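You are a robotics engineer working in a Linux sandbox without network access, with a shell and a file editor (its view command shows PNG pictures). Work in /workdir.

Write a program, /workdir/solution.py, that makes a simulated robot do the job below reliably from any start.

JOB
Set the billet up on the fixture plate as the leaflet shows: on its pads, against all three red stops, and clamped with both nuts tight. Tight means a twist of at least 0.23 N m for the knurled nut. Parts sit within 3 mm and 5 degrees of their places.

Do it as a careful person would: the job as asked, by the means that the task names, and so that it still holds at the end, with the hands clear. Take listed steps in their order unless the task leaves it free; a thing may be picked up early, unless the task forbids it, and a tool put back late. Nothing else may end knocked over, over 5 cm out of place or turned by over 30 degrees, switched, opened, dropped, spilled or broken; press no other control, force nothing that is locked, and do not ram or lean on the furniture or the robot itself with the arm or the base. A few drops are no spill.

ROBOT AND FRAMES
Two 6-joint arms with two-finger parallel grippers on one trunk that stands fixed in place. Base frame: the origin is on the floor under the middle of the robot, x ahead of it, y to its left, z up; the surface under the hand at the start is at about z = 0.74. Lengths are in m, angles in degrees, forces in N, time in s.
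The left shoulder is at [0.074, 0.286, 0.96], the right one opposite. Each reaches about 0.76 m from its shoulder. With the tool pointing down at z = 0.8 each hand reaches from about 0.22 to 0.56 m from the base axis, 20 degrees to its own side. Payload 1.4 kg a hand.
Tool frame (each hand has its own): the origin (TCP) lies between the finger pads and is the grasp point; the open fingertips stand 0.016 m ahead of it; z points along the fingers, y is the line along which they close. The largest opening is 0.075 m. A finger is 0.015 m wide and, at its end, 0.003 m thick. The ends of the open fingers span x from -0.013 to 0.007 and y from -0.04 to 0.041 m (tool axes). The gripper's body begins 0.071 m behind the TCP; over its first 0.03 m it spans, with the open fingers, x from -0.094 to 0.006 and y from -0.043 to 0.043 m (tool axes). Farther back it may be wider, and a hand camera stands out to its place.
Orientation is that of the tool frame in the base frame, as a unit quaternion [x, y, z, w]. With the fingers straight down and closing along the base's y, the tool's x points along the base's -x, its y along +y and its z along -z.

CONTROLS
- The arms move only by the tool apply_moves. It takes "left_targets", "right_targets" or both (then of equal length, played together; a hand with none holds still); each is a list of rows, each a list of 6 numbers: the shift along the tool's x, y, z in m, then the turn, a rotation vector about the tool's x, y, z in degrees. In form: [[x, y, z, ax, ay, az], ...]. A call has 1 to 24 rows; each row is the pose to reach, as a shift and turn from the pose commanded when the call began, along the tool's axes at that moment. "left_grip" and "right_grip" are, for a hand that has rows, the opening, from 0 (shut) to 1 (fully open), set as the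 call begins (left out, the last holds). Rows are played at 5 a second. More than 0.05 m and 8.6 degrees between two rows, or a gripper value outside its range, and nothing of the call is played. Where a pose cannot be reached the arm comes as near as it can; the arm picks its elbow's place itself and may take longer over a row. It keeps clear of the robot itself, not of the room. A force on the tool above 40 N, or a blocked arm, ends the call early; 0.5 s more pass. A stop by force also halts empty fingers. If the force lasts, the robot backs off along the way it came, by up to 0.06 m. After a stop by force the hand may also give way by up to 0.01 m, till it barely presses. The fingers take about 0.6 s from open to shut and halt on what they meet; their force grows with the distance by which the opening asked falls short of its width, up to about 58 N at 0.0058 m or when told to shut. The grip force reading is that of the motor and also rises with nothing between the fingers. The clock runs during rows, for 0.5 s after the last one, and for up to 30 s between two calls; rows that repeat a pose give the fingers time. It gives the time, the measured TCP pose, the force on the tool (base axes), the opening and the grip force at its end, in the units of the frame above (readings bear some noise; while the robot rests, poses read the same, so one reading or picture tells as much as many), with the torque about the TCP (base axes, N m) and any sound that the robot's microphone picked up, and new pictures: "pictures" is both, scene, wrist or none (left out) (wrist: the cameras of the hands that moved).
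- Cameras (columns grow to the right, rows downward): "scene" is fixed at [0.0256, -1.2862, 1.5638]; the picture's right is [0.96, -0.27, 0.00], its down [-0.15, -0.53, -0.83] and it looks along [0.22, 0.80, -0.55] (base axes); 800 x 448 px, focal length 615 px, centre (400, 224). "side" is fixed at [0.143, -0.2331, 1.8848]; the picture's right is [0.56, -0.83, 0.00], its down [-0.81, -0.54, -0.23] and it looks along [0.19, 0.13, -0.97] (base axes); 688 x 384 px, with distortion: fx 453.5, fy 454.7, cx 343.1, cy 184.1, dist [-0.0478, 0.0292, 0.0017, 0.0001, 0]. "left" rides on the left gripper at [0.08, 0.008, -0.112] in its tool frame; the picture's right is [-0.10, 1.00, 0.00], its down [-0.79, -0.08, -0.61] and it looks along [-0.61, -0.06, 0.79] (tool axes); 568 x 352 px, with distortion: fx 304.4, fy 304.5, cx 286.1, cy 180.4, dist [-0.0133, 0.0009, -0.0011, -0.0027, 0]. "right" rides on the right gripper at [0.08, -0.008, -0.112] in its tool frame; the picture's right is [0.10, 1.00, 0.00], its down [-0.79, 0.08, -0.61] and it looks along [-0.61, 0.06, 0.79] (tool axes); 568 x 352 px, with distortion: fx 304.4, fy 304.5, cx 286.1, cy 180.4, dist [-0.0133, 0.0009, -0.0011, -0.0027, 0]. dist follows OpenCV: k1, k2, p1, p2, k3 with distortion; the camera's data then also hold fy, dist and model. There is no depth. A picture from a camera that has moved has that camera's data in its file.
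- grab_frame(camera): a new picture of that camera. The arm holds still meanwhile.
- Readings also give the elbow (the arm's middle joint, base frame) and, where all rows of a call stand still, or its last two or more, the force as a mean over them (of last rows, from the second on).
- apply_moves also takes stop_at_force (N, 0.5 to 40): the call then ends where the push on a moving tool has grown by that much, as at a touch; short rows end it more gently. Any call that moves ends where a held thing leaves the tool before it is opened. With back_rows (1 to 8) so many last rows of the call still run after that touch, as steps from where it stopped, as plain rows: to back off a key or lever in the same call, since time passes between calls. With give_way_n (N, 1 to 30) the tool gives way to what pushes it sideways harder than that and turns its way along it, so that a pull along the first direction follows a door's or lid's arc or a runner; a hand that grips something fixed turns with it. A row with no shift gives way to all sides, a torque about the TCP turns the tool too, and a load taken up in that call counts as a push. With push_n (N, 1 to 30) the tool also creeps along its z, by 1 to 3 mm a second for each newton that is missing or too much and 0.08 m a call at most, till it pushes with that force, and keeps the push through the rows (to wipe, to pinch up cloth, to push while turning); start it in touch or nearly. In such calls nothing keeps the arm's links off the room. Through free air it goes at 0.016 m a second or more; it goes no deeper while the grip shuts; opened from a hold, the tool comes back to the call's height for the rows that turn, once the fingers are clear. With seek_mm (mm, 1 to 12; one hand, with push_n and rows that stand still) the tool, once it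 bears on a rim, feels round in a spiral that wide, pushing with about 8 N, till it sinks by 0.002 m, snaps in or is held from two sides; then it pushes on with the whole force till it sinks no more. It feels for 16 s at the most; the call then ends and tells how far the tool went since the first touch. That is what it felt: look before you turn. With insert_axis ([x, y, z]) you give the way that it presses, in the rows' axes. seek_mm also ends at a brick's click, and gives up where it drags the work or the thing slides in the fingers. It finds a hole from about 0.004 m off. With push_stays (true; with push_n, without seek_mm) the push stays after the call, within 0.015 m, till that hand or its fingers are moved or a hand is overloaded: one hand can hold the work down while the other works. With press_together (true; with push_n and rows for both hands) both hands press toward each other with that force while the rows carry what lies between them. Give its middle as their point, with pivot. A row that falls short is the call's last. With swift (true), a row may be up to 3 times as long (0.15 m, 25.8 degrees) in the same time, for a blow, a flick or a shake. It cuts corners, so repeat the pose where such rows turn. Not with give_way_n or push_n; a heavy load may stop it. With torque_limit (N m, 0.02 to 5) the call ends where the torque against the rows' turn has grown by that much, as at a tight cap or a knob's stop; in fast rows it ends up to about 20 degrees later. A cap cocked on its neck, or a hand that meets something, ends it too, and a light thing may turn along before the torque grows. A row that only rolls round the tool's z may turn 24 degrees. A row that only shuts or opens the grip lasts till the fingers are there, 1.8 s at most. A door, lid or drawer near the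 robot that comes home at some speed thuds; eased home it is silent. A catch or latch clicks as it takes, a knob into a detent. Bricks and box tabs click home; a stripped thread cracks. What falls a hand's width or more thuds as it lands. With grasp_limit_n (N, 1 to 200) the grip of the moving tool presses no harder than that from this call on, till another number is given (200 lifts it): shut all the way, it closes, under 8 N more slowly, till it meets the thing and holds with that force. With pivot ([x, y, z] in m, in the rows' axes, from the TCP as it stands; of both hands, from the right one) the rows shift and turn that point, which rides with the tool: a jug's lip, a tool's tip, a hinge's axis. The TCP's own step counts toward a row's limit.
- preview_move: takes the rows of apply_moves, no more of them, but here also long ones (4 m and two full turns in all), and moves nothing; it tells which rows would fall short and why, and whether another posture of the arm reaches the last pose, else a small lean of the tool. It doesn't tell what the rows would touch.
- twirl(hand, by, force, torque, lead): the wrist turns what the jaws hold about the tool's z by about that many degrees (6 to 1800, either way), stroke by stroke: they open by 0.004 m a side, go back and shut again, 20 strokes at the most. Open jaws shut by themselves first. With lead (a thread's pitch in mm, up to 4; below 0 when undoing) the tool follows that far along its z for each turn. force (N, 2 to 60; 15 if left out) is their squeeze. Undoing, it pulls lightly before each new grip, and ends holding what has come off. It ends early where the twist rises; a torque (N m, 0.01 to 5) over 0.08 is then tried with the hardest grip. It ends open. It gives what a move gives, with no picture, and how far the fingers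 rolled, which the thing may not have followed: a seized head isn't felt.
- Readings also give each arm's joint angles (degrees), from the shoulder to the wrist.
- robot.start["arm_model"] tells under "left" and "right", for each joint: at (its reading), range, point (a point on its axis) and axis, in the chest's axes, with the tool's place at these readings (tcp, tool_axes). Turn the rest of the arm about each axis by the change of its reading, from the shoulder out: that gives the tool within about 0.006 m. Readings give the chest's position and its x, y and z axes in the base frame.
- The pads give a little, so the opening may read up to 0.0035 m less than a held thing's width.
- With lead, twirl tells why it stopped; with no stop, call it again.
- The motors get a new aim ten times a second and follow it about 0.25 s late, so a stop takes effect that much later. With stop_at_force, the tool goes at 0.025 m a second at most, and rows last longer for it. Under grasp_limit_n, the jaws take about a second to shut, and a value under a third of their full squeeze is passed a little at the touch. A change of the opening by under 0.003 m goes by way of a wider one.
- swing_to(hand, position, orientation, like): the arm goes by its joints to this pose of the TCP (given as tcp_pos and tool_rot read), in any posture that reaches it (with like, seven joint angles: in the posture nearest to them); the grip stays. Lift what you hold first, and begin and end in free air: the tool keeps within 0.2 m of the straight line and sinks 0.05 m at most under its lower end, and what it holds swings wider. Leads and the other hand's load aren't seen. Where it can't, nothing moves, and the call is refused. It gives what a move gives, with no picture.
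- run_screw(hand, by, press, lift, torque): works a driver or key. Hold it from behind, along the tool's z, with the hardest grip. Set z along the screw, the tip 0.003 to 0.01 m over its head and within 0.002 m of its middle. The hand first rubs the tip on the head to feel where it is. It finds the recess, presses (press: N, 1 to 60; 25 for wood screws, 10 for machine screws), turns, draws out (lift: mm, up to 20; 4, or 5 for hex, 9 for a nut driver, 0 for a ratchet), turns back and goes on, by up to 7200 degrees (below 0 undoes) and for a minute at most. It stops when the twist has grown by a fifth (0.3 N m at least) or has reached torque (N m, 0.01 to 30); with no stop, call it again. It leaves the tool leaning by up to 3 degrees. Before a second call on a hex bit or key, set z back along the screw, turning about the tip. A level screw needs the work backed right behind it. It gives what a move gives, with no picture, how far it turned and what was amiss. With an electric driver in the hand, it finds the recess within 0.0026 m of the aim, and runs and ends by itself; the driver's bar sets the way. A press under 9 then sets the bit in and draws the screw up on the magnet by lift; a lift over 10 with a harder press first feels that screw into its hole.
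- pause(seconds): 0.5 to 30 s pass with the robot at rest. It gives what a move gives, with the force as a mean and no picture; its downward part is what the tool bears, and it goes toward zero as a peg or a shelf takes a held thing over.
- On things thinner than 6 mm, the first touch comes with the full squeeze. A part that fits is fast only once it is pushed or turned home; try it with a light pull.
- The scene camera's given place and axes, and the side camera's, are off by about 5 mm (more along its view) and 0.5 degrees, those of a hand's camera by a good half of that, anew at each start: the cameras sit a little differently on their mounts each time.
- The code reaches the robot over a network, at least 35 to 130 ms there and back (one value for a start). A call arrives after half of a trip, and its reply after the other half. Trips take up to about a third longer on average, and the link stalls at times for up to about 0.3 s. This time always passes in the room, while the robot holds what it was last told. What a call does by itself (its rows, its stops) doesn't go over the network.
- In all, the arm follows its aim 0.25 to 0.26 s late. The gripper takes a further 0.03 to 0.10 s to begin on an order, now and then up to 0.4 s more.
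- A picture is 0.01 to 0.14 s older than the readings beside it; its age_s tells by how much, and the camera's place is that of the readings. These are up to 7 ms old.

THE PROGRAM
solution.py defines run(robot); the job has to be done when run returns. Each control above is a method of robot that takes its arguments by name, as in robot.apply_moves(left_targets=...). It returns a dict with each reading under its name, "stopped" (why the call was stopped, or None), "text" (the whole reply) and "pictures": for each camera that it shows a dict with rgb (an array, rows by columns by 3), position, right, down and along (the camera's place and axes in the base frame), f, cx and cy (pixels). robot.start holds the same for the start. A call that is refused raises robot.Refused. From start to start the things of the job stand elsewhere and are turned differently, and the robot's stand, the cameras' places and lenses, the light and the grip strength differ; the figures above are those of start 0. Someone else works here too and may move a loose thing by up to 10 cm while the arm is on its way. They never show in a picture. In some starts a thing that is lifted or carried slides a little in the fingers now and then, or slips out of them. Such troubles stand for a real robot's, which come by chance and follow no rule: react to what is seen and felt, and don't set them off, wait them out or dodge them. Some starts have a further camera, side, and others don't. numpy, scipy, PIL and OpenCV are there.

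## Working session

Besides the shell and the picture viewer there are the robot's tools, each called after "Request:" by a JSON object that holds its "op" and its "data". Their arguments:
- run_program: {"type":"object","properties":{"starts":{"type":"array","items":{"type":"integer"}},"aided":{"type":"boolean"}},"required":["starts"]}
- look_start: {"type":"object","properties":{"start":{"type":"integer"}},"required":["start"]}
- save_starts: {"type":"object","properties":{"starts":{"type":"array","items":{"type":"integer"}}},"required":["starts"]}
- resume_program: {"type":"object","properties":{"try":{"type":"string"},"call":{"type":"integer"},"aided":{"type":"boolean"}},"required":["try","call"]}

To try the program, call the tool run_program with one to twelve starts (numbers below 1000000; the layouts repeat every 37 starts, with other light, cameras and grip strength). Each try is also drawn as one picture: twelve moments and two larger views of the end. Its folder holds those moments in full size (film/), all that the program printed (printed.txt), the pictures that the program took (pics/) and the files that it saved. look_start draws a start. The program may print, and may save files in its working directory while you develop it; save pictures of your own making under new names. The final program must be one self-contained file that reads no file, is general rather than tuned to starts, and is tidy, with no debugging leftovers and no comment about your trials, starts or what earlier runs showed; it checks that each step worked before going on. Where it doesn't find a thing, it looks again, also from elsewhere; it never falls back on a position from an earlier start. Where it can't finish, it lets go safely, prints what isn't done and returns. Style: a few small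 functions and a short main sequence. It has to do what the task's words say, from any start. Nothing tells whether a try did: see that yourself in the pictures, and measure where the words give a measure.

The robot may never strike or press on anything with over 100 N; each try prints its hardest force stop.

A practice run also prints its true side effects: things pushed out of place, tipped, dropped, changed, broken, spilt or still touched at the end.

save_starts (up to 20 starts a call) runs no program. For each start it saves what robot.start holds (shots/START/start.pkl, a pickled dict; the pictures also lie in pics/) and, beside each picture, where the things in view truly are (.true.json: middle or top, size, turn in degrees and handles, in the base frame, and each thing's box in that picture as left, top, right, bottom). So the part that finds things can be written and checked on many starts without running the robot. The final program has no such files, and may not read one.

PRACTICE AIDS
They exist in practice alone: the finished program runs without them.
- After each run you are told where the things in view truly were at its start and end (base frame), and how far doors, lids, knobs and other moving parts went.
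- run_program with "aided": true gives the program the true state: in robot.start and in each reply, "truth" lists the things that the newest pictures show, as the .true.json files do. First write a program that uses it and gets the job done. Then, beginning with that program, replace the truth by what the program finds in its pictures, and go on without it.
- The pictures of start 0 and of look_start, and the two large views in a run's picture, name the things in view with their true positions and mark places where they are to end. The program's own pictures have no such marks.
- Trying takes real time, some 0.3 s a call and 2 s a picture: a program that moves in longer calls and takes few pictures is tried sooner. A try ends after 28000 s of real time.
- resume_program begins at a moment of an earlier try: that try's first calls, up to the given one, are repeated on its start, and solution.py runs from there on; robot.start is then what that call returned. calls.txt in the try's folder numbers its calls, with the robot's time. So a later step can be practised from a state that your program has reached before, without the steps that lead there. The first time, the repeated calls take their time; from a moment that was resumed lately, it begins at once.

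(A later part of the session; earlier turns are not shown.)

```bash
cd /workdir; python3 -c "
import pickle,json,glob
for i in range(20):
    s=pickle.load(open(f'shots/{i}/start.pkl','rb'))
    print('START',i, s['left_tcp_pos'], s['right_tcp_pos'], s['chest position'], s['chest axes'][0])
    for c,p in s['pictures'].items(): print('  ',c,p['position'],p['along'],p['f'],p['rgb'].shape)
    for t in json.load(open(f'shots/{i}/pics/000_scene.true.json'))['things']:
        print('     ',t['name'],t['centre'],t['size'],t['yaw'],t['tilt'],t['foot_top_z'])
" | head -220
```

```text
START 0 [0.2682, 0.0501, 0.9976] [0.3108, -0.2984, 0.9969] [0.0001, -0.0001, 0.9601] [1.0, -0.0002, 0.0]
   scene [ 0.0256 -1.2862  1.5638] [ 0.2209  0.8021 -0.5548] 615.4 (448, 800, 3)
   right [ 0.2307 -0.3069  1.1082] [ 0.6117  0.066  -0.7884] 304.4 (352, 568, 3)
   left [0.1883 0.0593 1.1088] [ 0.6085 -0.0675 -0.7907] 304.4 (352, 568, 3)
   side [ 0.143  -0.2331  1.8848] [ 0.1877  0.1254 -0.9742] 453.5 (384, 688, 3)
      rest pad [0.367, 0.264, 0.748] [0.016, 0.016, 0.027] -175.0 90 [0.737, 0.759]
      rest pad [0.333, 0.157, 0.761] [0.016, 0.016, 0.027] -91.0 0 [0.747, 0.774]
      rest pad [0.302, 0.048, 0.753] [0.016, 0.016, 0.027] 120.0 0 [0.74, 0.767]
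      stop pin [0.263, 0.144, 0.762] [0.016, 0.016, 0.045] -88.0 0 [0.74, 0.785]
      stop pin [0.542, 0.089, 0.762] [0.016, 0.016, 0.045] 56.0 0 [0.74, 0.785]
      stop pin [0.62, 0.221, 0.762] [0.016, 0.016, 0.045] -27.0 0 [0.74, 0.785]
      heel pillar [0.483, -0.028, 0.769] [0.02, 0.02, 0.057] -129.0 0 [0.74, 0.797]
      heel pillar [0.214, -0.019, 0.769] [0.02, 0.02, 0.057] 44.0 0 [0.74, 0.797]
      flat billet [0.558, -0.233, 0.755] [0.104, 0.056, 0.03] 1.0 0 [0.74, 0.77]
      strap clamp [0.324, -0.417, 0.746] [0.094, 0.026, 0.012] -114.0 0 [0.74, 0.752]
      clamp washer [0.507, -0.435, 0.76] [0.024, 0.023, 0.005] -89.0 0 [0.758, 0.763]
      strap clamp [0.309, -0.578, 0.746] [0.094, 0.026, 0.012] 39.0 0 [0.74, 0.752]
      clamp washer [0.508, -0.491, 0.76] [0.024, 0.023, 0.005] -89.0 0 [0.758, 0.763]
      knurled nut [0.504, -0.339, 0.75] [0.03, 0.029, 0.02] -50.0 0 [0.74, 0.76]
      knurled nut [0.46, -0.578, 0.75] [0.03, 0.029, 0.02] 76.0 0 [0.74, 0.76]
      locator rack [0.383, 0.156, 0.75] [0.14, 0.14, 0.02] -91.0 0 [0.74, 0.76]
START 1 [0.2669, 0.0612, 0.9978] [0.2863, -0.1722, 0.9975] [0.0, 0.0, 0.9601] [1.0, -0.0002, 0.0]
   scene [ 0.9809 -0.4553  1.4705] [-0.6217  0.3552 -0.6981] 467.3 (448, 800, 3)
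   right [ 0.2064 -0.1809  1.1087] [ 0.6109  0.0647 -0.789 ] 304.4 (352, 568, 3)
   left [0.1867 0.0699 1.1083] [ 0.6139 -0.063  -0.7869] 304.4 (352, 568, 3)
   side [ 0.2021 -1.0762  1.6762] [ 0.1221  0.7348 -0.6672] 498.4 (384, 688, 3)
      rest pad [0.29, 0.199, 0.753] [0.016, 0.016, 0.027] -173.0 0 [0.74, 0.767]
      rest pad [0.331, 0.218, 0.76] [0.016, 0.016, 0.027] -176.0 1 [0.747, 0.774]
      rest pad [0.237, 0.117, 0.753] [0.016, 0.016, 0.027] 134.0 0 [0.74, 0.767]
      stop pin [0.422, 0.283, 0.762] [0.016, 0.016, 0.045] 109.0 0 [0.74, 0.785]
      stop pin [0.357, 0.037, 0.762] [0.016, 0.016, 0.045] -147.0 0 [0.74, 0.785]
      stop pin [0.538, 0.121, 0.762] [0.016, 0.016, 0.045] 111.0 0 [0.74, 0.785]
      heel pillar [0.255, 0.033, 0.769] [0.02, 0.02, 0.057] 174.0 0 [0.74, 0.797]
      heel pillar [0.232, -0.036, 0.769] [0.02, 0.02, 0.057] -138.0 0 [0.74, 0.797]
      flat billet [0.539, -0.073, 0.755] [0.104, 0.056, 0.03] 116.0 0 [0.74, 0.77]
      strap clamp [0.237, -0.286, 0.746] [0.094, 0.026, 0.012] 94.0 0 [0.74, 0.752]
      clamp washer [0.546, -0.355, 0.76] [0.024, 0.023, 0.005] -70.0 0 [0.758, 0.763]
      strap clamp [0.361, -0.408, 0.746] [0.094, 0.026, 0.012] -148.0 0 [0.74, 0.752]
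      clamp washer [0.565, -0.408, 0.76] [0.024, 0.023, 0.005] -70.0 0 [0.758, 0.763]
      knurled nut [0.587, -0.284, 0.75] [0.03, 0.029, 0.02] 120.0 0 [0.74, 0.76]
      knurled nut [0.484, -0.329, 0.75] [0.03, 0.029, 0.02] -176.0 0 [0.74, 0.76]
      locator rack [0.407, 0.157, 0.75] [0.14, 0.14, 0.02] -80.0 0 [0.74, 0.76]
START 2 [0.2699, 0.4507, 0.9949] [0.2531, -0.4742, 0.9962] [0.0, -0.0001, 0.96] [1.0, -0.0002, 0.0]
   scene [ 1.098  -0.2034  1.6046] [-0.63    0.1393 -0.764 ] 496.8 (448, 800, 3)
   right [ 0.1729 -0.48    1.1077] [ 0.607   0.0471 -0.7933] 304.4 (352, 568, 3)
   left [0.1892 0.4565 1.1059] [ 0.6096 -0.046  -0.7914] 304.4 (352, 568, 3)
   side [0.168  0.0799 1.8495] [ 0.2435 -0.1377 -0.9601] 350.6 (384, 688, 3)
      rest pad [0.39, 0.355, 0.753] [0.016, 0.016, 0.027] 75.0 0 [0.74, 0.767]
      rest pad [0.449, 0.186, 0.76] [0.016, 0.016, 0.027] -13.0 1 [0.747, 0.774]
      rest pad [0.426, 0.116, 0.753] [0.016, 0.016, 0.027] 58.0 0 [0.74, 0.767]
      stop pin [0.366, 0.14, 0.762] [0.016, 0.016, 0.045] 38.0 0 [0.74, 0.785]
      stop pin [0.371, 0.061, 0.762] [0.016, 0.016, 0.045] -113.0 0 [0.74, 0.785]
      stop pin [0.663, 0.061, 0.762] [0.016, 0.016, 0.045] 68.0 0 [0.74, 0.785]
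      heel pillar [0.614, 0.066, 0.769] [0.02, 0.02, 0.057] -94.0 0 [0.74, 0.797]
      heel pillar [0.378, 0.248, 0.769] [0.02, 0.02, 0.057] 55.0 0 [0.74, 0.797]
      flat billet [0.605, -0.152, 0.755] [0.104, 0.056, 0.03] 111.0 0 [0.74, 0.77]
      strap clamp [0.356, -0.319, 0.746] [0.094, 0.026, 0.012] -112.0 0 [0.74, 0.752]
      clamp washer [0.579, -0.289, 0.76] [0.024, 0.023, 0.005] -119.0 0 [0.758, 0.763]
      strap clamp [0.428, -0.456, 0.746] [0.094, 0.026, 0.012] -21.0 0 [0.74, 0.752]
      clamp washer [0.552, -0.338, 0.76] [0.024, 0.023, 0.005] -119.0 0 [0.758, 0.763]
      knurled nut [0.429, -0.337, 0.75] [0.03, 0.029, 0.02] -11.0 0 [0.74, 0.76]
      knurled nut [0.707, -0.367, 0.75] [0.03, 0.029, 0.02] 22.0 0 [0.74, 0.76]
      locator rack [0.503, 0.261, 0.75] [0.14, 0.14, 0.02] -73.0 0 [0.74, 0.76]
START 3 [0.2565, 0.0924, 1.0193] [0.3065, -0.1385, 0.9986] [0.0, 0.0001, 0.9603] [1.0, -0.0002, 0.0]
   scene [ 0.0599 -1.1345  1.7142] [ 0.2065  0.7143 -0.6687] 615.4 (448, 800, 3)
   right [ 0.2253 -0.1467  1.1093] [ 0.6181  0.0602 -0.7839] 304.4 (352, 568, 3)
   left [0.1766 0.1008 1.1305] [ 0.6077 -0.0669 -0.7913] 304.4 (352, 568, 3)
   side [0.6792 0.0922 1.8654] [-0.3674 -0.1331 -0.9205] 385.6 (384, 688, 3)
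      rest pad [0.232, 0.146, 0.753] [0.016, 0.016, 0.027] 179.0 0 [0.74, 0.767]
      rest pad [0.254, 0.092, 0.753] [0.016, 0.016, 0.027] -94.0 0 [0.74, 0.767]
      rest pad [0.353, 0.077, 0.753] [0.016, 0.016, 0.027] -145.0 0 [0.74, 0.767]
      stop pin [0.376, 0.334, 0.762] [0.016, 0.016, 0.045] -64.0 0 [0.74, 0.785]
      stop pin [0.242, -0.014, 0.762] [0.016, 0.016, 0.045] 85.0 0 [0.74, 0.785]
      stop pin [0.259, -0.129, 0.762] [0.016, 0.016, 0.045] 24.0 0 [0.74, 0.785]
      heel pillar [0.237, 0.233, 0.769] [0.02, 0.02, 0.057] -144.0 0 [0.74, 0.797]
      heel pillar [0.562, -0.026, 0.769] [0.02, 0.02, 0.057] -41.0 0 [0.74, 0.797]
      flat billet [0.553, -0.13, 0.755] [0.104, 0.056, 0.03] 72.0 0 [0.74, 0.77]
      strap clamp [0.256, -0.433, 0.746] [0.094, 0.026, 0.012] -98.0 0 [0.74, 0.752]
      clamp washer [0.52, -0.363, 0.76] [0.024, 0.023, 0.005] -63.0 0 [0.758, 0.763]
      strap clamp [0.333, -0.367, 0.746] [0.094, 0.026, 0.012] 111.0 0 [0.74, 0.752]
      clamp washer [0.546, -0.413, 0.76] [0.024, 0.023, 0.005] -63.0 0 [0.758, 0.763]
      knurled nut [0.292, -0.281, 0.75] [0.03, 0.029, 0.02] -113.0 0 [0.74, 0.76]
      knurled nut [0.455, -0.363, 0.75] [0.03, 0.029, 0.02] -98.0 0 [0.74, 0.76]
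      locator rack [0.39, 0.19, 0.75] [0.14, 0.14, 0.02] -90.0 0 [0.74, 0.76]
START 4 [0.2868, 0.27, 0.9969] [0.2971, -0.4044, 0.9943] [-0.0, 0.0001, 0.96] [1.0, -0.0002, 0.0]
   scene [0.7948 0.6447 1.4796] [-0.4897 -0.5406 -0.684 ] 495.2 (448, 800, 3)
   right [ 0.217  -0.4114  1.1059] [ 0.6095  0.0497 -0.7912] 304.4 (352, 568, 3)
   left [0.2066 0.2783 1.1079] [ 0.6104 -0.0644 -0.7894] 304.4 (352, 568, 3)
   side [-1.5000e-03 -1.4700e-01  1.8366e+00] [ 0.3432  0.1755 -0.9227] 371.5 (384, 688, 3)
      rest pad [0.238, 0.353, 0.753] [0.016, 0.016, 0.027] -120.0 0 [0.74, 0.767]
      rest pad [0.4, 0.187, 0.753] [0.016, 0.016, 0.027] -41.0 0 [0.74, 0.767]
      rest pad [0.227, 0.094, 0.753] [0.016, 0.016, 0.027] 118.0 0 [0.74, 0.767]
      stop pin [0.596, 0.347, 0.762] [0.016, 0.016, 0.045] -165.0 0 [0.74, 0.785]
      stop pin [0.539, 0.171, 0.762] [0.016, 0.016, 0.045] -92.0 0 [0.74, 0.785]
      stop pin [0.473, 0.162, 0.762] [0.016, 0.016, 0.045] 121.0 0 [0.74, 0.785]
      heel pillar [0.287, 0.364, 0.769] [0.02, 0.02, 0.057] -176.0 0 [0.74, 0.797]
      heel pillar [0.496, 0.116, 0.769] [0.02, 0.02, 0.057] 140.0 0 [0.74, 0.797]
      flat billet [0.548, -0.061, 0.755] [0.104, 0.056, 0.03] -47.0 0 [0.74, 0.77]
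      strap clamp [0.286, -0.205, 0.746] [0.094, 0.026, 0.012] 71.0 0 [0.74, 0.752]
      clamp washer [0.552, -0.192, 0.76] [0.024, 0.023, 0.005] -120.0 0 [0.758, 0.763]
      strap clamp [0.289, -0.351, 0.746] [0.094, 0.026, 0.012] -103.0 0 [0.74, 0.752]
      clamp washer [0.523, -0.241, 0.76] [0.024, 0.023, 0.005] -120.0 0 [0.758, 0.763]
      knurled nut [0.487, -0.332, 0.75] [0.03, 0.029, 0.02] -35.0 0 [0.74, 0.76]
      knurled nut [0.564, -0.321, 0.75] [0.03, 0.029, 0.02] 97.0 0 [0.74, 0.76]
      locator rack [0.39, 0.29, 0.75] [0.14, 0.14, 0.02] -90.0 0 [0.74, 0.76]
START 5 [0.2968, 0.1509, 0.9969] [0.308, -0.1297, 0.9969] [0.0, -0.0001, 0.9602] [1.0, -0.0002, 0.0]
   scene [1.1582 0.025  1.5022] [-0.7594 -0.0547 -0.6484] 562.9 (448, 800, 3)
   right [ 0.2276 -0.1373  1.1081] [ 0.6123  0.0603 -0.7883] 304.4 (352, 568, 3)
   left [0.2167 0.1588 1.1079] [ 0.6098 -0.0579 -0.7905] 304.4 (352, 568, 3)
   side [ 0.2525 -0.2756  1.8541] [ 0.0855  0.1507 -0.9849] 328.9 (384, 688, 3)
      rest pad [0.32, 0.384, 0.753] [0.016, 0.016, 0.027] 70.0 0 [0.74, 0.767]
      rest pad [0.404, 0.26, 0.761] [0.016, 0.016, 0.027] -91.0 0 [0.747, 0.774]
      rest pad [0.286, 0.039, 0.753] [0.016, 0.016, 0.027] -90.0 0 [0.74, 0.767]
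      stop pin [0.287, 0.329, 0.762] [0.016, 0.016, 0.045] 173.0 0 [0.74, 0.785]
      stop pin [0.441, 0.157, 0.748] [0.016, 0.016, 0.045] -179.0 90 [0.739, 0.757]
      stop pin [0.311, 0.152, 0.762] [0.016, 0.016, 0.045] -73.0 0 [0.74, 0.785]
      heel pillar [0.592, 0.14, 0.769] [0.02, 0.02, 0.057] -119.0 0 [0.74, 0.797]
      heel pillar [0.52, -0.051, 0.769] [0.02, 0.02, 0.057] -108.0 0 [0.74, 0.797]
      flat billet [0.583, -0.164, 0.755] [0.104, 0.056, 0.03] -22.0 0 [0.74, 0.77]
      strap clamp [0.308, -0.392, 0.746] [0.094, 0.026, 0.012] 51.0 0 [0.74, 0.752]
      clamp washer [0.569, -0.305, 0.76] [0.024, 0.023, 0.005] -64.0 0 [0.758, 0.763]
      strap clamp [0.396, -0.298, 0.746] [0.094, 0.026, 0.012] 169.0 0 [0.74, 0.752]
      clamp washer [0.594, -0.356, 0.76] [0.024, 0.023, 0.005] -64.0 0 [0.758, 0.763]
      knurled nut [0.463, -0.231, 0.75] [0.03, 0.029, 0.02] 17.0 0 [0.74, 0.76]
      knurled nut [0.46, -0.403, 0.75] [0.03, 0.029, 0.02] -175.0 0 [0.74, 0.76]
      locator rack [0.454, 0.259, 0.75] [0.14, 0.14, 0.02] -91.0 0 [0.74, 0.76]
START 6 [0.2528, 0.4764, 0.9952] [0.2576, -0.0924, 0.9965] [0.0001, 0.0001, 0.9601] [1.0, -0.0002, 0.0]
   scene [ 1.074  -0.0062  1.4749] [-0.7562  0.0236 -0.6539] 580.8 (448, 800, 3)
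   right [ 0.177  -0.1003  1.1078] [ 0.6103  0.06   -0.7899] 304.4 (352, 568, 3)
   left [0.1725 0.4823 1.1063] [ 0.6088 -0.0475 -0.7919] 304.4 (352, 568, 3)
   side [0.1324 0.0667 1.8607] [ 0.137   0.0056 -0.9906] 383.6 (384, 688, 3)
      rest pad [0.461, 0.247, 0.753] [0.016, 0.016, 0.027] -91.0 0 [0.74, 0.767]
      rest pad [0.186, 0.227, 0.753] [0.016, 0.016, 0.027] -68.0 0 [0.74, 0.767]
      rest pad [0.184, 0.112, 0.753] [0.016, 0.016, 0.027] -124.0 0 [0.74, 0.767]
      stop pin [0.51, 0.333, 0.762] [0.016, 0.016, 0.045] 90.0 0 [0.74, 0.785]
      stop pin [0.446, 0.183, 0.762] [0.016, 0.016, 0.045] 37.0 0 [0.74, 0.785]
      stop pin [0.351, 0.111, 0.762] [0.016, 0.016, 0.045] 119.0 0 [0.74, 0.785]
      heel pillar [0.526, 0.181, 0.769] [0.02, 0.02, 0.057] -12.0 0 [0.74, 0.797]
      heel pillar [0.207, 0.344, 0.769] [0.02, 0.02, 0.057] 154.0 0 [0.74, 0.797]
      flat billet [0.475, 0.105, 0.755] [0.104, 0.056, 0.03] -13.0 0 [0.74, 0.77]
      strap clamp [0.222, -0.176, 0.746] [0.094, 0.026, 0.012] -80.0 0 [0.74, 0.752]
      clamp washer [0.459, -0.325, 0.76] [0.024, 0.023, 0.005] -70.0 0 [0.758, 0.763]
      strap clamp [0.261, -0.296, 0.746] [0.094, 0.026, 0.012] 101.0 0 [0.74, 0.752]
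      clamp washer [0.478, -0.377, 0.76] [0.024, 0.023, 0.005] -70.0 0 [0.758, 0.763]
      knurled nut [0.45, -0.074, 0.75] [0.03, 0.029, 0.02] -146.0 0 [0.74, 0.76]
      knurled nut [0.355, -0.409, 0.75] [0.03, 0.029, 0.02] 15.0 0 [0.74, 0.76]
      locator rack [0.34, 0.24, 0.75] [0.14, 0.14, 0.02] -90.0 0 [0.74, 0.76]
START 7 [0.2703, 0.0389, 0.9974] [0.3144, -0.2378, 0.9972] [0.0, 0.0001, 0.96] [1.0, -0.0002, 0.0]
   scene [ 0.0373 -1.0041  1.3752] [ 0.28    0.7775 -0.5632] 509.4 (448, 800, 3)
   right [ 0.2341 -0.2469  1.1084] [ 0.6092  0.0649 -0.7903] 304.4 (352, 568, 3)
   left [0.1901 0.0471 1.1078] [ 0.6113 -0.0621 -0.789 ] 304.4 (352, 568, 3)
   side [ 0.1688 -0.2805  1.8523] [ 0.0908  0.1134 -0.9894] 372.5 (384, 688, 3)
      rest pad [0.209, 0.132, 0.753] [0.016, 0.016, 0.027] -158.0 0 [0.74, 0.767]
      rest pad [0.292, 0.149, 0.761] [0.016, 0.016, 0.027] -92.0 0 [0.747, 0.774]
      rest pad [0.244, 0.023, 0.753] [0.016, 0.016, 0.027] 10.0 0 [0.74, 0.767]
      stop pin [0.296, 0.029, 0.762] [0.016, 0.016, 0.045] 171.0 0 [0.74, 0.785]
      stop pin [0.188, 0.04, 0.762] [0.016, 0.016, 0.045] 137.0 0 [0.74, 0.785]
      stop pin [0.437, -0.017, 0.762] [0.016, 0.016, 0.045] 132.0 0 [0.74, 0.785]
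      heel pillar [0.459, 0.065, 0.769] [0.02, 0.02, 0.057] 152.0 0 [0.74, 0.797]
      heel pillar [0.512, -0.001, 0.769] [0.02, 0.02, 0.057] 174.0 0 [0.74, 0.797]
      flat billet [0.469, -0.236, 0.755] [0.104, 0.056, 0.03] 66.0 0 [0.74, 0.77]
      strap clamp [0.28, -0.355, 0.746] [0.094, 0.026, 0.012] -47.0 0 [0.74, 0.752]
      clamp washer [0.454, -0.366, 0.76] [0.024, 0.023, 0.005] -95.0 0 [0.758, 0.763]
      strap clamp [0.226, -0.462, 0.746] [0.094, 0.026, 0.012] -28.0 0 [0.74, 0.752]
      clamp washer [0.449, -0.422, 0.76] [0.024, 0.023, 0.005] -95.0 0 [0.758, 0.763]
      knurled nut [0.355, -0.479, 0.75] [0.03, 0.029, 0.02] -135.0 0 [0.74, 0.76]
      knurled nut [0.325, -0.608, 0.75] [0.03, 0.029, 0.02] -11.0 0 [0.74, 0.76]
      locator rack [0.342, 0.148, 0.75] [0.14, 0.14, 0.02] -92.0 0 [0.74, 0.76]
START 8 [0.2925, 0.1627, 1.0168] [0.2978, -0.1493, 0.9965] [-0.0001, -0.0, 0.9599] [1.0, -0.0002, 0.0]
   scene [0.9899 0.0556 1.6256] [-0.617  -0.0506 -0.7853] 532.3 (448, 800, 3)
   right [ 0.2176 -0.1574  1.108 ] [ 0.6078  0.0645 -0.7916] 304.4 (352, 568, 3)
   left [0.2119 0.1705 1.1277] [ 0.6126 -0.058  -0.7883] 304.4 (352, 568, 3)
   side [0.0372 0.284  2.1314] [ 0.2594 -0.183  -0.9483] 457.9 (384, 688, 3)
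      rest pad [0.365, 0.377, 0.753] [0.016, 0.016, 0.027] 100.0 0 [0.74, 0.767]
      rest pad [0.424, 0.237, 0.761] [0.016, 0.016, 0.027] -99.0 0 [0.747, 0.774]
      rest pad [0.331, 0.122, 0.753] [0.016, 0.016, 0.027] 170.0 0 [0.74, 0.767]
      stop pin [0.473, 0.353, 0.762] [0.016, 0.016, 0.045] 160.0 0 [0.74, 0.785]
      stop pin [0.348, 0.191, 0.762] [0.016, 0.016, 0.045] -7.0 0 [0.74, 0.785]
      stop pin [0.608, 0.076, 0.762] [0.016, 0.016, 0.045] 42.0 0 [0.74, 0.785]
      heel pillar [0.295, 0.078, 0.769] [0.02, 0.02, 0.057] -142.0 0 [0.74, 0.797]
      heel pillar [0.659, -0.056, 0.769] [0.02, 0.02, 0.057] 160.0 0 [0.74, 0.797]
      flat billet [0.568, -0.003, 0.755] [0.104, 0.056, 0.03] 149.0 0 [0.74, 0.77]
      strap clamp [0.305, -0.28, 0.746] [0.094, 0.026, 0.012] -77.0 0 [0.74, 0.752]
      clamp washer [0.556, -0.338, 0.76] [0.024, 0.023, 0.005] -73.0 0 [0.758, 0.763]
      strap clamp [0.392, -0.25, 0.746] [0.094, 0.026, 0.012] 32.0 0 [0.74, 0.752]
      clamp washer [0.573, -0.392, 0.76] [0.024, 0.023, 0.005] -73.0 0 [0.758, 0.763]
      knurled nut [0.549, -0.253, 0.75] [0.03, 0.029, 0.02] -73.0 0 [0.74, 0.76]
      knurled nut [0.322, -0.403, 0.75] [0.03, 0.029, 0.02] -50.0 0 [0.74, 0.76]
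      locator rack [0.474, 0.229, 0.75] [0.14, 0.14, 0.02] -99.0 0 [0.74, 0.76]
START 9 [0.2725, 0.4464, 0.995] [0.2483, -0.474, 1.0273] [0.0002, -0.0, 0.96] [1.0, -0.0002, 0.0]
   scene [1.1673 0.0073 1.4604] [-0.7803 -0.0128 -0.6252] 549.5 (448, 800, 3)
   right [ 0.1686 -0.4803  1.1385] [ 0.6117  0.0483 -0.7896] 304.4 (352, 568, 3)
   left [0.1928 0.4526 1.106 ] [ 0.6108 -0.0479 -0.7904] 304.4 (352, 568, 3)
   side [ 0.0898 -0.1951  2.174 ] [ 0.2399  0.1763 -0.9546] 498.4 (384, 688, 3)
      rest pad [0.49, 0.356, 0.753] [0.016, 0.016, 0.027] -4.0 0 [0.74, 0.767]
      rest pad [0.344, 0.285, 0.753] [0.016, 0.016, 0.027] -128.0 180 [0.74, 0.767]
      rest pad [0.292, 0.103, 0.753] [0.016, 0.016, 0.027] 155.0 0 [0.74, 0.767]
      stop pin [0.509, 0.031, 0.762] [0.016, 0.016, 0.045] -32.0 0 [0.74, 0.785]
      stop pin [0.296, -0.005, 0.762] [0.016, 0.016, 0.045] 151.0 0 [0.74, 0.785]
      stop pin [0.59, 0.065, 0.762] [0.016, 0.016, 0.045] 44.0 0 [0.74, 0.785]
      heel pillar [0.557, 0.114, 0.769] [0.02, 0.02, 0.057] -20.0 0 [0.74, 0.797]
      heel pillar [0.513, -0.092, 0.769] [0.02, 0.02, 0.057] 25.0 0 [0.74, 0.797]
      flat billet [0.609, -0.029, 0.755] [0.104, 0.056, 0.03] -137.0 0 [0.74, 0.77]
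      strap clamp [0.324, -0.315, 0.746] [0.094, 0.026, 0.012] -108.0 0 [0.74, 0.752]
      clamp washer [0.638, -0.292, 0.76] [0.024, 0.023, 0.005] -94.0 0 [0.758, 0.763]
      strap clamp [0.401, -0.398, 0.746] [0.094, 0.026, 0.012] -89.0 0 [0.74, 0.752]
      clamp washer [0.635, -0.348, 0.76] [0.024, 0.023, 0.005] -94.0 0 [0.758, 0.763]
      knurled nut [0.388, -0.281, 0.75] [0.03, 0.029, 0.02] -84.0 0 [0.74, 0.76]
      knurled nut [0.515, -0.366, 0.75] [0.03, 0.029, 0.02] -64.0 0 [0.74, 0.76]
      locator rack [0.46, 0.243, 0.75] [0.14, 0.14, 0.02] -105.0 0 [0.74, 0.76]
START 10 [0.2589, 0.0864, 0.998] [0.2959, -0.1521, 0.9968] [0.0001, -0.0001, 0.96] [1.0, -0.0002, 0.0]
   scene [0.1375 0.7025 2.0056] [ 0.1796 -0.473  -0.8626] 615.4 (448, 800, 3)
   right [ 0.2164 -0.1608  1.1084] [ 0.6074  0.0679 -0.7915] 304.4 (352, 568, 3)
   left [0.1787 0.096  1.1088] [ 0.6115 -0.0703 -0.7882] 304.4 (352, 568, 3)
   side [ 0.4591 -0.0566  1.9047] [-0.0432  0.0238 -0.9988] 466.8 (384, 688, 3)
      rest pad [0.333, 0.368, 0.753] [0.016, 0.016, 0.027] 47.0 0 [0.74, 0.767]
      rest pad [0.294, 0.118, 0.753] [0.016, 0.016, 0.027] -24.0 0 [0.74, 0.767]
      rest pad [0.338, 0.241, 0.753] [0.016, 0.016, 0.027] -37.0 0 [0.74, 0.767]
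      stop pin [0.286, 0.245, 0.762] [0.016, 0.016, 0.045] 157.0 0 [0.74, 0.785]
      stop pin [0.282, 0.337, 0.762] [0.016, 0.016, 0.045] -168.0 0 [0.74, 0.785]Traceback (most recent call last):
  File "<string>", line 8, in <module>
    print('     ',t['name'],t['centre'],t['size'],t['yaw'],t['tilt'],t['foot_top_z'])
    ~~~~~^^^^^^^^^^^^^^^^^^^^^^^^^^^^^^^^^^^^^^^^^^^^^^^^^^^^^^^^^^^^^^^^^^^^^^^^^^^^
BrokenPipeError: [Errno 32] Broken pipe
```

```bash
cd /workdir; python3 -c "
import pickle,json,glob
import numpy as np
from collections import defaultdict
D=defaultdict(list)
for i in range(37):
    s=pickle.load(open(f'shots/{i}/start.pkl','rb'))
    T=json.load(open(f'shots/{i}/pics/000_scene.true.json'))['things']
    odd=[(t['name'],t['tilt'],t['foot_top_z'],t['centre'][:2]) for t in T if t['tilt']>0 or (t['foot_top_z'][0]>0.741 and t['name']!='clamp washer')]
    print(i,len(T),list(s['pictures']),np.round(s['pictures']['scene']['position'],2),odd)
    for t in T: D[t['name']].append(t['centre']+t['size'])
for k,v in D.items():
    v=np.array(v); print(k,len(v),v.min(0),v.max(0))
"
```

```text
0 16 ['scene', 'right', 'left', 'side'] [ 0.03 -1.29  1.56] [('rest pad', 90, [0.737, 0.759], [0.367, 0.264]), ('rest pad', 0, [0.747, 0.774], [0.333, 0.157])]
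1 16 ['scene', 'right', 'left', 'side'] [ 0.98 -0.46  1.47] [('rest pad', 1, [0.747, 0.774], [0.331, 0.218])]
2 16 ['scene', 'right', 'left', 'side'] [ 1.1 -0.2  1.6] [('rest pad', 1, [0.747, 0.774], [0.449, 0.186])]
3 16 ['scene', 'right', 'left', 'side'] [ 0.06 -1.13  1.71] []
4 16 ['scene', 'right', 'left', 'side'] [0.79 0.64 1.48] []
5 16 ['scene', 'right', 'left', 'side'] [1.16 0.02 1.5 ] [('rest pad', 0, [0.747, 0.774], [0.404, 0.26]), ('stop pin', 90, [0.739, 0.757], [0.441, 0.157])]
6 16 ['scene', 'right', 'left', 'side'] [ 1.07 -0.01  1.47] []
7 16 ['scene', 'right', 'left', 'side'] [ 0.04 -1.    1.38] [('rest pad', 0, [0.747, 0.774], [0.292, 0.149])]
8 16 ['scene', 'right', 'left', 'side'] [0.99 0.06 1.63] [('rest pad', 0, [0.747, 0.774], [0.424, 0.237])]
9 16 ['scene', 'right', 'left', 'side'] [1.17 0.01 1.46] [('rest pad', 180, [0.74, 0.767], [0.344, 0.285])]
10 16 ['scene', 'right', 'left', 'side'] [0.14 0.7  2.01] []
11 16 ['scene', 'right', 'left', 'side'] [0.13 1.02 1.6 ] [('rest pad', 0, [0.747, 0.774], [0.429, 0.293])]
12 16 ['scene', 'right', 'left', 'side'] [ 0.2  -0.83  1.89] []
13 16 ['scene', 'right', 'left', 'side'] [0.86 0.21 1.68] []
14 16 ['scene', 'right', 'left', 'side'] [0.9  0.52 1.44] [('rest pad', 10, [0.745, 0.774], [0.319, 0.212])]
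15 16 ['scene', 'right', 'left', 'side'] [1.17 0.11 1.88] []
16 16 ['scene', 'right', 'left', 'side'] [0.82 0.32 1.62] []
17 16 ['scene', 'right', 'left', 'side'] [1.14 0.24 1.49] [('rest pad', 0, [0.747, 0.774], [0.432, 0.136]), ('heel pillar', 90, [0.736, 0.763], [0.55, -0.089])]
18 16 ['scene', 'right', 'left', 'side'] [ 0.86 -0.4   1.59] []
19 16 ['scene', 'right', 'left', 'side'] [ 0.98 -0.36  1.65] [('rest pad', 0, [0.747, 0.774], [0.34, 0.19])]
20 16 ['scene', 'right', 'left', 'side'] [0.6  0.53 1.64] [('rest pad', 0, [0.747, 0.774], [0.397, 0.215])]
21 16 ['scene', 'right', 'left', 'side'] [-0.27 -0.59  1.93] [('rest pad', 0, [0.747, 0.774], [0.34, 0.24])]
22 16 ['scene', 'right', 'left', 'side'] [ 0.69 -0.65  1.64] []
23 16 ['scene', 'right', 'left', 'side'] [0.35 0.61 1.66] []
24 16 ['scene', 'right', 'left', 'side'] [ 1.16 -0.31  1.92] []
25 16 ['scene', 'right', 'left', 'side'] [-0.29 -0.36  1.37] [('rest pad', 0, [0.747, 0.774], [0.399, 0.242])]
26 16 ['scene', 'right', 'left', 'side'] [0.99 0.28 1.63] [('stop pin', 90, [0.739, 0.757], [0.483, 0.32])]
27 16 ['scene', 'right', 'left', 'side'] [ 0.36 -0.9   1.43] [('rest pad', 0, [0.747, 0.774], [0.44, 0.19])]
28 15 ['scene', 'right', 'left', 'side'] [ 0.2  -0.94  1.85] [('rest pad', 1, [0.747, 0.774], [0.571, 0.215])]
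29 16 ['scene', 'right', 'left', 'side'] [ 0.26 -0.95  1.81] []
30 16 ['scene', 'right', 'left', 'side'] [0.72 0.4  1.71] []
31 16 ['scene', 'right', 'left', 'side'] [0.07 0.34 1.74] [('rest pad', 0, [0.747, 0.774], [0.484, 0.264])]
32 16 ['scene', 'right', 'left', 'side'] [ 0.99 -0.38  1.49] []
33 16 ['scene', 'right', 'left', 'side'] [0.79 0.72 1.95] [('stop pin', 90, [0.737, 0.759], [0.532, 0.082])]
34 16 ['scene', 'right', 'left', 'side'] [ 0.25 -0.8   1.48] [('rest pad', 0, [0.747, 0.774], [0.349, 0.287]), ('rest pad', 0, [0.747, 0.774], [0.35, 0.237])]
35 16 ['scene', 'right', 'left', 'side'] [0.99 0.04 1.62] [('heel pillar', 90, [0.738, 0.761], [0.353, 0.27])]
36 16 ['scene', 'right', 'left', 'side'] [ 0.94 -0.6   1.46] [('rest pad', 0, [0.747, 0.774], [0.39, 0.19]), ('rest pad', 0, [0.747, 0.774], [0.39, 0.14])]
rest pad 111 [0.184 0.014 0.748 0.016 0.016 0.027] [0.571 0.443 0.761 0.016 0.016 0.027]
stop pin 111 [ 0.188 -0.172  0.748  0.016  0.016  0.045] [0.699 0.452 0.762 0.016 0.016 0.045]
heel pillar 74 [ 0.207 -0.105  0.75   0.02   0.02   0.057] [0.762 0.414 0.769 0.02  0.02  0.057]
flat billet 37 [ 0.469 -0.283  0.755  0.104  0.056  0.03 ] [0.684 0.105 0.755 0.104 0.056 0.03 ]
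strap clamp 74 [ 0.222 -0.578  0.746  0.094  0.026  0.012] [ 0.528 -0.154  0.746  0.094  0.026  0.012]
clamp washer 74 [ 0.393 -0.491  0.76   0.024  0.023  0.005] [ 0.697 -0.167  0.76   0.024  0.023  0.005]
knurled nut 74 [ 0.292 -0.608  0.75   0.03   0.029  0.02 ] [ 0.707 -0.074  0.75   0.03   0.029  0.02 ]
locator rack 35 [0.34 0.14 0.75 0.14 0.14 0.02] [0.559 0.303 0.75  0.14  0.14  0.02 ]
washer stand 1 [ 0.393 -0.34   0.751  0.1    0.044  0.023] [ 0.393 -0.34   0.751  0.1    0.044  0.023]
```

```bash
cd /workdir; mkdir -p tmp; python3 -c "
import pickle,cv2,numpy as np
ims=[]
for i in range(37):
    s=pickle.load(open(f'shots/{i}/start.pkl','rb'))
    im=s['pictures']['scene']['rgb'][:,:,::-1].copy()
    cv2.putText(im,str(i),(10,40),0,1.2,(0,255,255),2)
    ims.append(im)
for k in range(0,36,6):
    rows=[np.hstack(ims[k+j:k+j+2]) for j in (0,2,4)]
    cv2.imwrite(f'tmp/scenes{k}.png',np.vstack(rows))
"
```

```text
(no output)
```

View /workdir/tmp/scenes0.png

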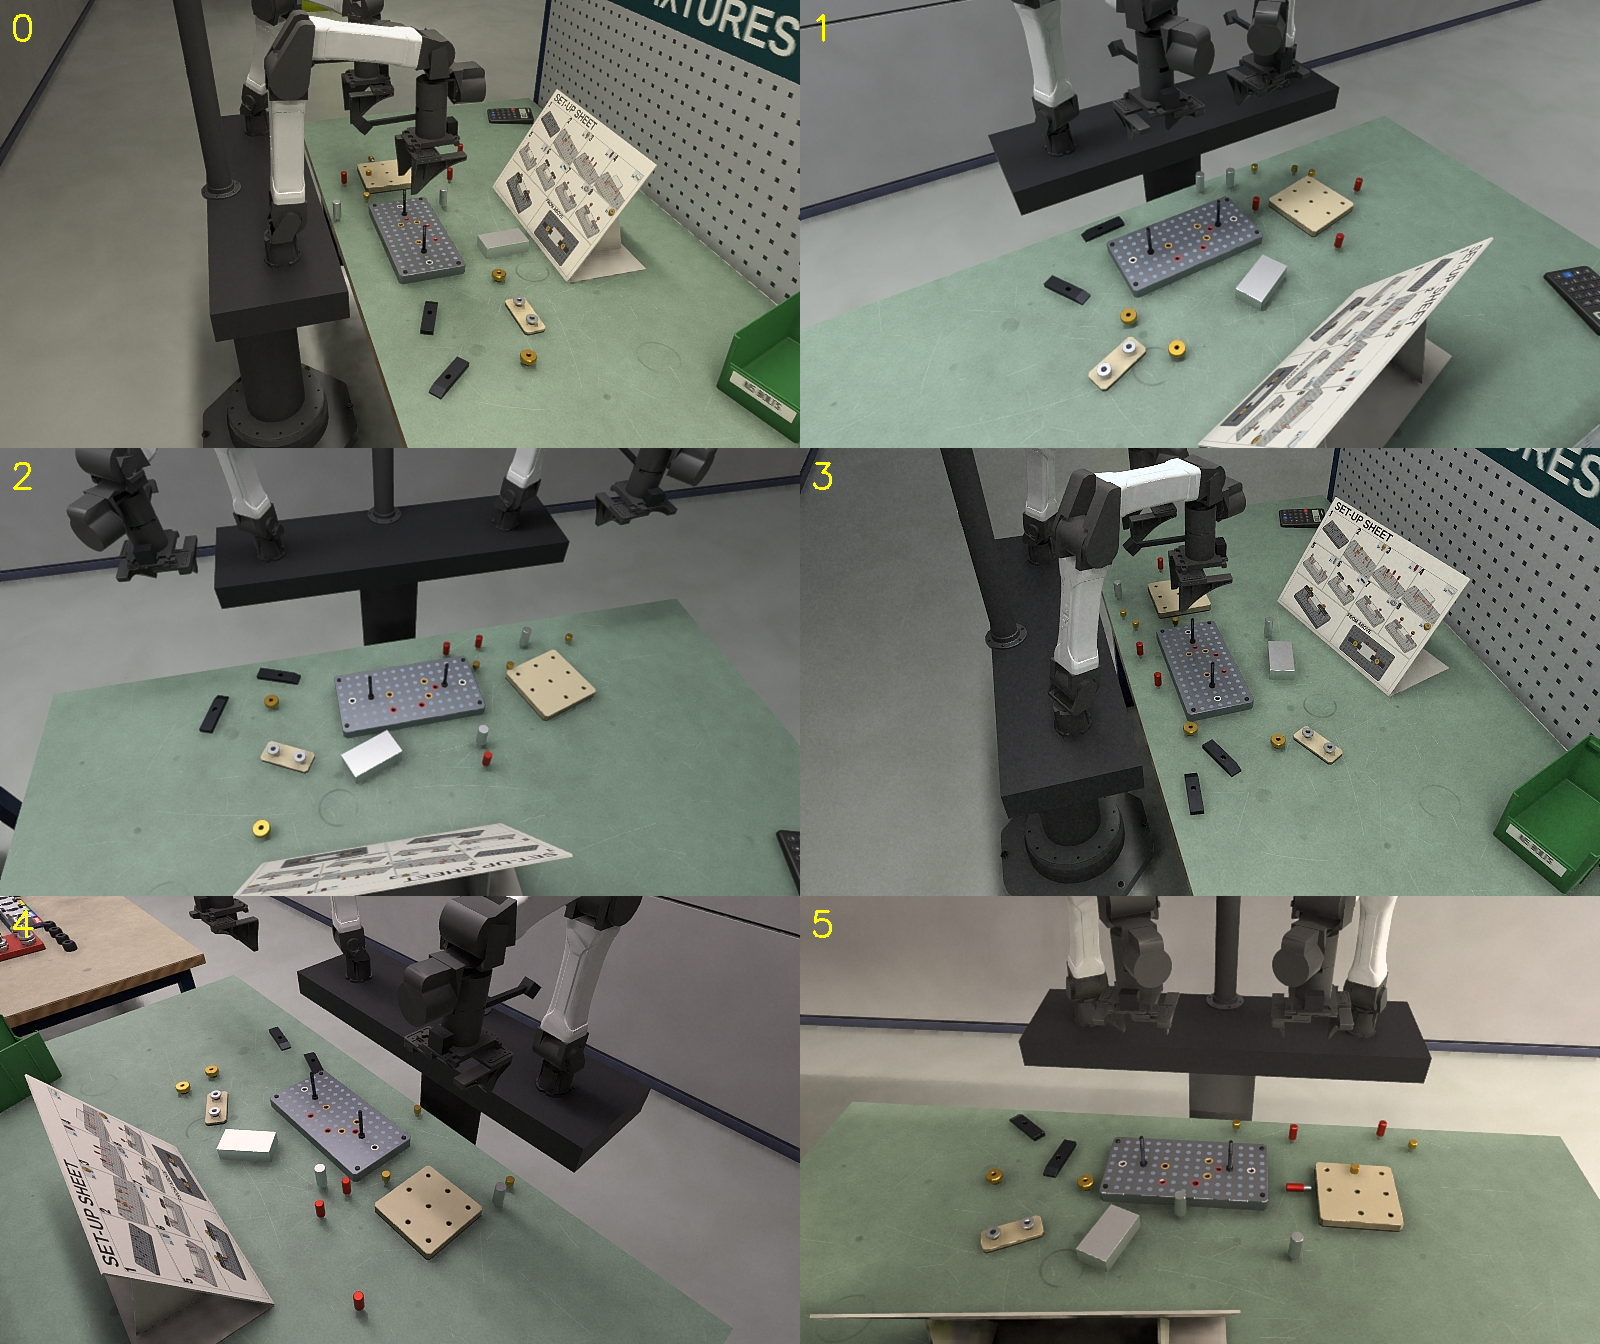

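```bash
cd /workdir; cat > lib0.py <<'EOF'
import numpy as np, cv2, pickle
from scipy.spatial.transform import Rotation as Rot
np.set_printoptions(precision=4, suppress=True, linewidth=200)
DOWN = np.diag([-1., 1, -1])
def rz(d): return Rot.from_euler('z', d, degrees=True).as_matrix()
def ry(d): return Rot.from_euler('y', d, degrees=True).as_matrix()
def rx(d): return Rot.from_euler('x', d, degrees=True).as_matrix()
class Arm:
    def __init__(s, robot, side):
        s.robot, s.side = robot, side
        s.last = robot.start
        s.p, s.R = s.read()
    def read(s):
        return np.array(s.last[s.side+'_tcp_pos']), Rot.from_quat(s.last[s.side+'_tool_rot']).as_matrix()
    def go(s, p, R=None, step=0.04, hold=0, **kw):
        R = s.R if R is None else R
        p = np.array(p, float)
        d = s.R.T @ (p - s.p); rv = Rot.from_matrix(s.R.T @ R).as_rotvec(degrees=True)
        n = int(max(1, np.ceil(np.linalg.norm(d)/step), np.ceil(np.linalg.norm(rv)/8)))
        if n + hold > 24:
            s.go((p+s.p)/2, s.R @ Rot.from_rotvec(rv/2, degrees=True).as_matrix(), step)
            return s.go(p, R, step, hold, **kw)
        rows = [list(np.r_[d, rv]*min(1,(i+1)/n)) for i in range(n+hold)]
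        if 'grip' in kw: kw[s.side+'_grip'] = kw.pop('grip')
        s.last = s.robot.apply_moves(**{s.side+'_targets': rows}, **kw)
        s.p, s.R = p, R
        return s.last
    def show(s, tag=''):
        p, R = s.read()
        print(tag, 't', s.last['t'], 'p', p, 'err', (p-s.p)*1000, 'rot err', Rot.from_matrix(R@s.R.T).as_rotvec(degrees=True), 'F', s.last[s.side+'_contact_force'], 'open', s.last[s.side+'_opening'], 'J', s.last[s.side+'_joint angles'], s.last['stopped'])
EOF
cat lib0.py > solution.py; cat >> solution.py <<'EOF'
def run(robot):
    R = Arm(robot, 'right')
    for p, pitch in (([0.45,-0.2,1.0], -20), ([0.55,-0.2,1.0], -35), ([0.62,-0.15,1.0], -45), ([0.62,-0.28,1.0], -45), ([0.62,-0.28,0.92], -40),([0.62,-0.15,0.92], -40)):
        r = R.go(p, ry(pitch) @ DOWN, pictures='wrist')
        R.show()
    print(r['text'])
    print(r.keys())
EOF
```

```text
(no output)
```

Request:
{"op": "run_program", "data": {"starts": [0], "aided": true}}

```text
start 0: the program ran to its end; ended at 8 s after 6 calls; force stops 0; side effects: none; picture: runs/004_start0/film.png
truly, at the start (base frame, m): rest pad middle [0.367, 0.264, 0.748], turned -175.0 degrees; rest pad middle [0.333, 0.157, 0.761], turned -91.0 degrees; rest pad middle [0.302, 0.048, 0.753], turned 120.0 degrees; stop pin middle [0.263, 0.144, 0.762], turned -88.0 degrees; stop pin middle [0.542, 0.089, 0.762], turned 56.0 degrees; stop pin middle [0.62, 0.221, 0.762], turned -27.0 degrees; heel pillar middle [0.483, -0.028, 0.769], turned -129.0 degrees; heel pillar middle [0.214, -0.019, 0.769], turned 44.0 degrees; flat billet middle [0.558, -0.233, 0.755], turned 1.0 degrees; strap clamp middle [0.324, -0.417, 0.746], turned -114.0 degrees; clamp washer middle [0.507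, -0.435, 0.76], turned -89.0 degrees; strap clamp middle [0.309, -0.578, 0.746], turned 39.0 degrees; clamp washer middle [0.508, -0.491, 0.76], turned -89.0 degrees; knurled nut middle [0.504, -0.339, 0.75], turned -50.0 degrees; knurled nut middle [0.46, -0.578, 0.75], turned 76.0 degrees; locator rack middle [0.383, 0.156, 0.75], turned -91.0 degrees
truly, at the end (base frame, m): rest pad middle [0.367, 0.264, 0.748], turned -175.0 degrees; rest pad middle [0.333, 0.157, 0.761], turned -91.0 degrees; rest pad middle [0.302, 0.048, 0.753], turned 120.0 degrees; stop pin middle [0.263, 0.144, 0.762], turned -88.0 degrees; stop pin middle [0.542, 0.089, 0.762], turned 56.0 degrees; stop pin middle [0.62, 0.221, 0.762], turned -27.0 degrees; heel pillar middle [0.483, -0.028, 0.769], turned -129.0 degrees; heel pillar middle [0.214, -0.019, 0.769], turned 44.0 degrees; flat billet middle [0.558, -0.233, 0.755], turned 1.0 degrees; strap clamp middle [0.324, -0.417, 0.746], turned -114.0 degrees; clamp washer middle [0.507, -0.435, 0.76], turned -89.0 degrees; strap clamp middle [0.309, -0.578, 0.746], turned 39.0 degrees; clamp washer middle [0.508, -0.491, 0.76], turned -89.0 degrees; knurled nut middle [0.504, -0.339, 0.75], turned -50.0 degrees; knurled nut middle [0.46, -0.578, 0.75], turned 76.0 degrees; leaflet middle [0.737, -0.181, 0.873], turned -91.0 degrees
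 t 1.6 p [ 0.4475 -0.2024  0.9999] err [-2.5 -2.4 -0.1] rot err [-0.1527  0.3028  0.2059] F [-4.1, -1.4, -2.6] open 0.075 J [14.8, 20.3, 0.0, 75.8, 64.9, 95.1, 13.7] None
 t 2.8 p [ 0.5492 -0.2003  0.999 ] err [-0.8 -0.3 -1. ] rot err [ 0.253   0.4492 -0.0404] F [-1.7, -0.9, -0.3] open 0.075 J [12.9, 29.7, 0.0, 66.5, 49.8, 97.1, 10.9] None
 t 4.0 p [ 0.6177 -0.1533  1.0002] err [-2.3 -3.3  0.2] rot err [0.1059 0.3332 0.0439] F [-1.9, -0.5, -0.2] open 0.075 J [17.2, 41.6, 0.0, 51.7, 43.3, 101.9, 12.4] None
 t 5.4 p [ 0.6199 -0.2797  0.9949] err [-0.1  0.3 -5.1] rot err [ 0.0439  0.4393 -0.1059] F [2.0, 0.5, 1.1] open 0.075 J [2.5, 35.0, 0.0, 64.1, 36.3, 91.8, 1.9] None
 t 6.5 p [ 0.6202 -0.2813  0.9234] err [ 0.2 -1.3  3.4] rot err [-0.2838 -0.2403 -0.2253] F [-5.3, -0.6, -1.1] open 0.075 J [2.3, 39.6, 0.0, 70.6, 29.6, 91.8, 1.8] None
 t 7.9 p [ 0.6207 -0.1522  0.9216] err [ 0.7 -2.2  1.6] rot err [-0.0392 -0.2403  0.1077] F [-5.1, -1.7, -1.8] open 0.075 J [16.9, 46.2, 0.0, 59.4, 35.4, 100.7, 12.9] None
t: 7.9
left_tcp_pos: [0.2682, 0.0502, 0.9976]
left_tool_rot: [0.002, 1.0, -0.003, 0.0]
left_contact_force: [-0.2, 1.0, -0.4]
left_ft_torque: [-0.02, 0.0, -0.02]
left_opening: 0.075
left_grip_force: 0.1
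left_joint angles: [44.6, 18.4, 0.0, 79.2, 82.2, 89.7, 44.4]
left_elbow: [0.1331, 0.2282, 1.211]
right_tcp_pos: [0.6207, -0.1522, 0.9216]
right_tool_rot: [-0.001, 0.939, 0.0, 0.344]
right_contact_force: [-5.1, -1.7, -1.8]
right_ft_torque: [-0.05, -0.08, 0.04]
right_opening: 0.075
right_grip_force: 0.0
right_joint angles: [16.9, 46.2, 0.0, 59.4, 35.4, 100.7, 12.9]
right_elbow: [0.261, -0.239, 1.1428]
right joints allow a turn about the tool's z of: [100.0, -130.0]
chest position: [0.0001, -0.0001, 0.9601]
chest axes: [[1.0, 0.0, 0.0], [0.0, 1.0, 0.0], [0.0, 0.0, 1.0]]
dict_keys(['stopped', 'text', 't', 'left_tcp_pos', 'left_tool_rot', 'left_contact_force', 'left_ft_torque', 'left_opening', 'left_grip_force', 'left_joint angles', 'left_elbow', 'right_tcp_pos', 'right_tool_rot', 'right_contact_force', 'right_ft_torque', 'right_opening', 'right_grip_force', 'right_joint angles', 'right_elbow', "right joints allow a turn about the tool's z of", 'chest position', 'chest axes', 'truth', 'pictures'])
```

```bash
cd /workdir; ls -R runs/004_start0; cat runs/004_start0/calls.txt; python3 -c "
import cv2,glob,numpy as np
fs=sorted(glob.glob('runs/004_start0/pics/*right.png'))[1:]
ims=[cv2.imread(f) for f in fs]
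cv2.imwrite('tmp/a.png',np.vstack([np.hstack(ims[i:i+3]) for i in (0,3)]))
"
```

```text
runs/004_start0:
calls.txt
film
film.png
pics
printed.txt
solution.py

runs/004_start0/film:
00_0s.png
01_0s.png
02_0s.png
03_5s.png
04_5s.png
05_5s.png
06_5s.png
07_5s.png
08_5s.png
09_8s.png
10_8s.png
11_8s.png

runs/004_start0/pics:
000_left.json
000_left.png
000_right.json
000_right.png
000_scene.json
000_scene.png
000_side.json
000_side.png
001_right.json
001_right.png
002_right.json
002_right.png
003_right.json
003_right.png
004_right.json
004_right.png
006_right.json
006_right.png
007_right.json
007_right.png
1 1.6 s apply_moves
2 2.8 s apply_moves
3 4.0 s apply_moves
4 5.4 s apply_moves
5 6.5 s apply_moves
6 7.9 s apply_moves
```

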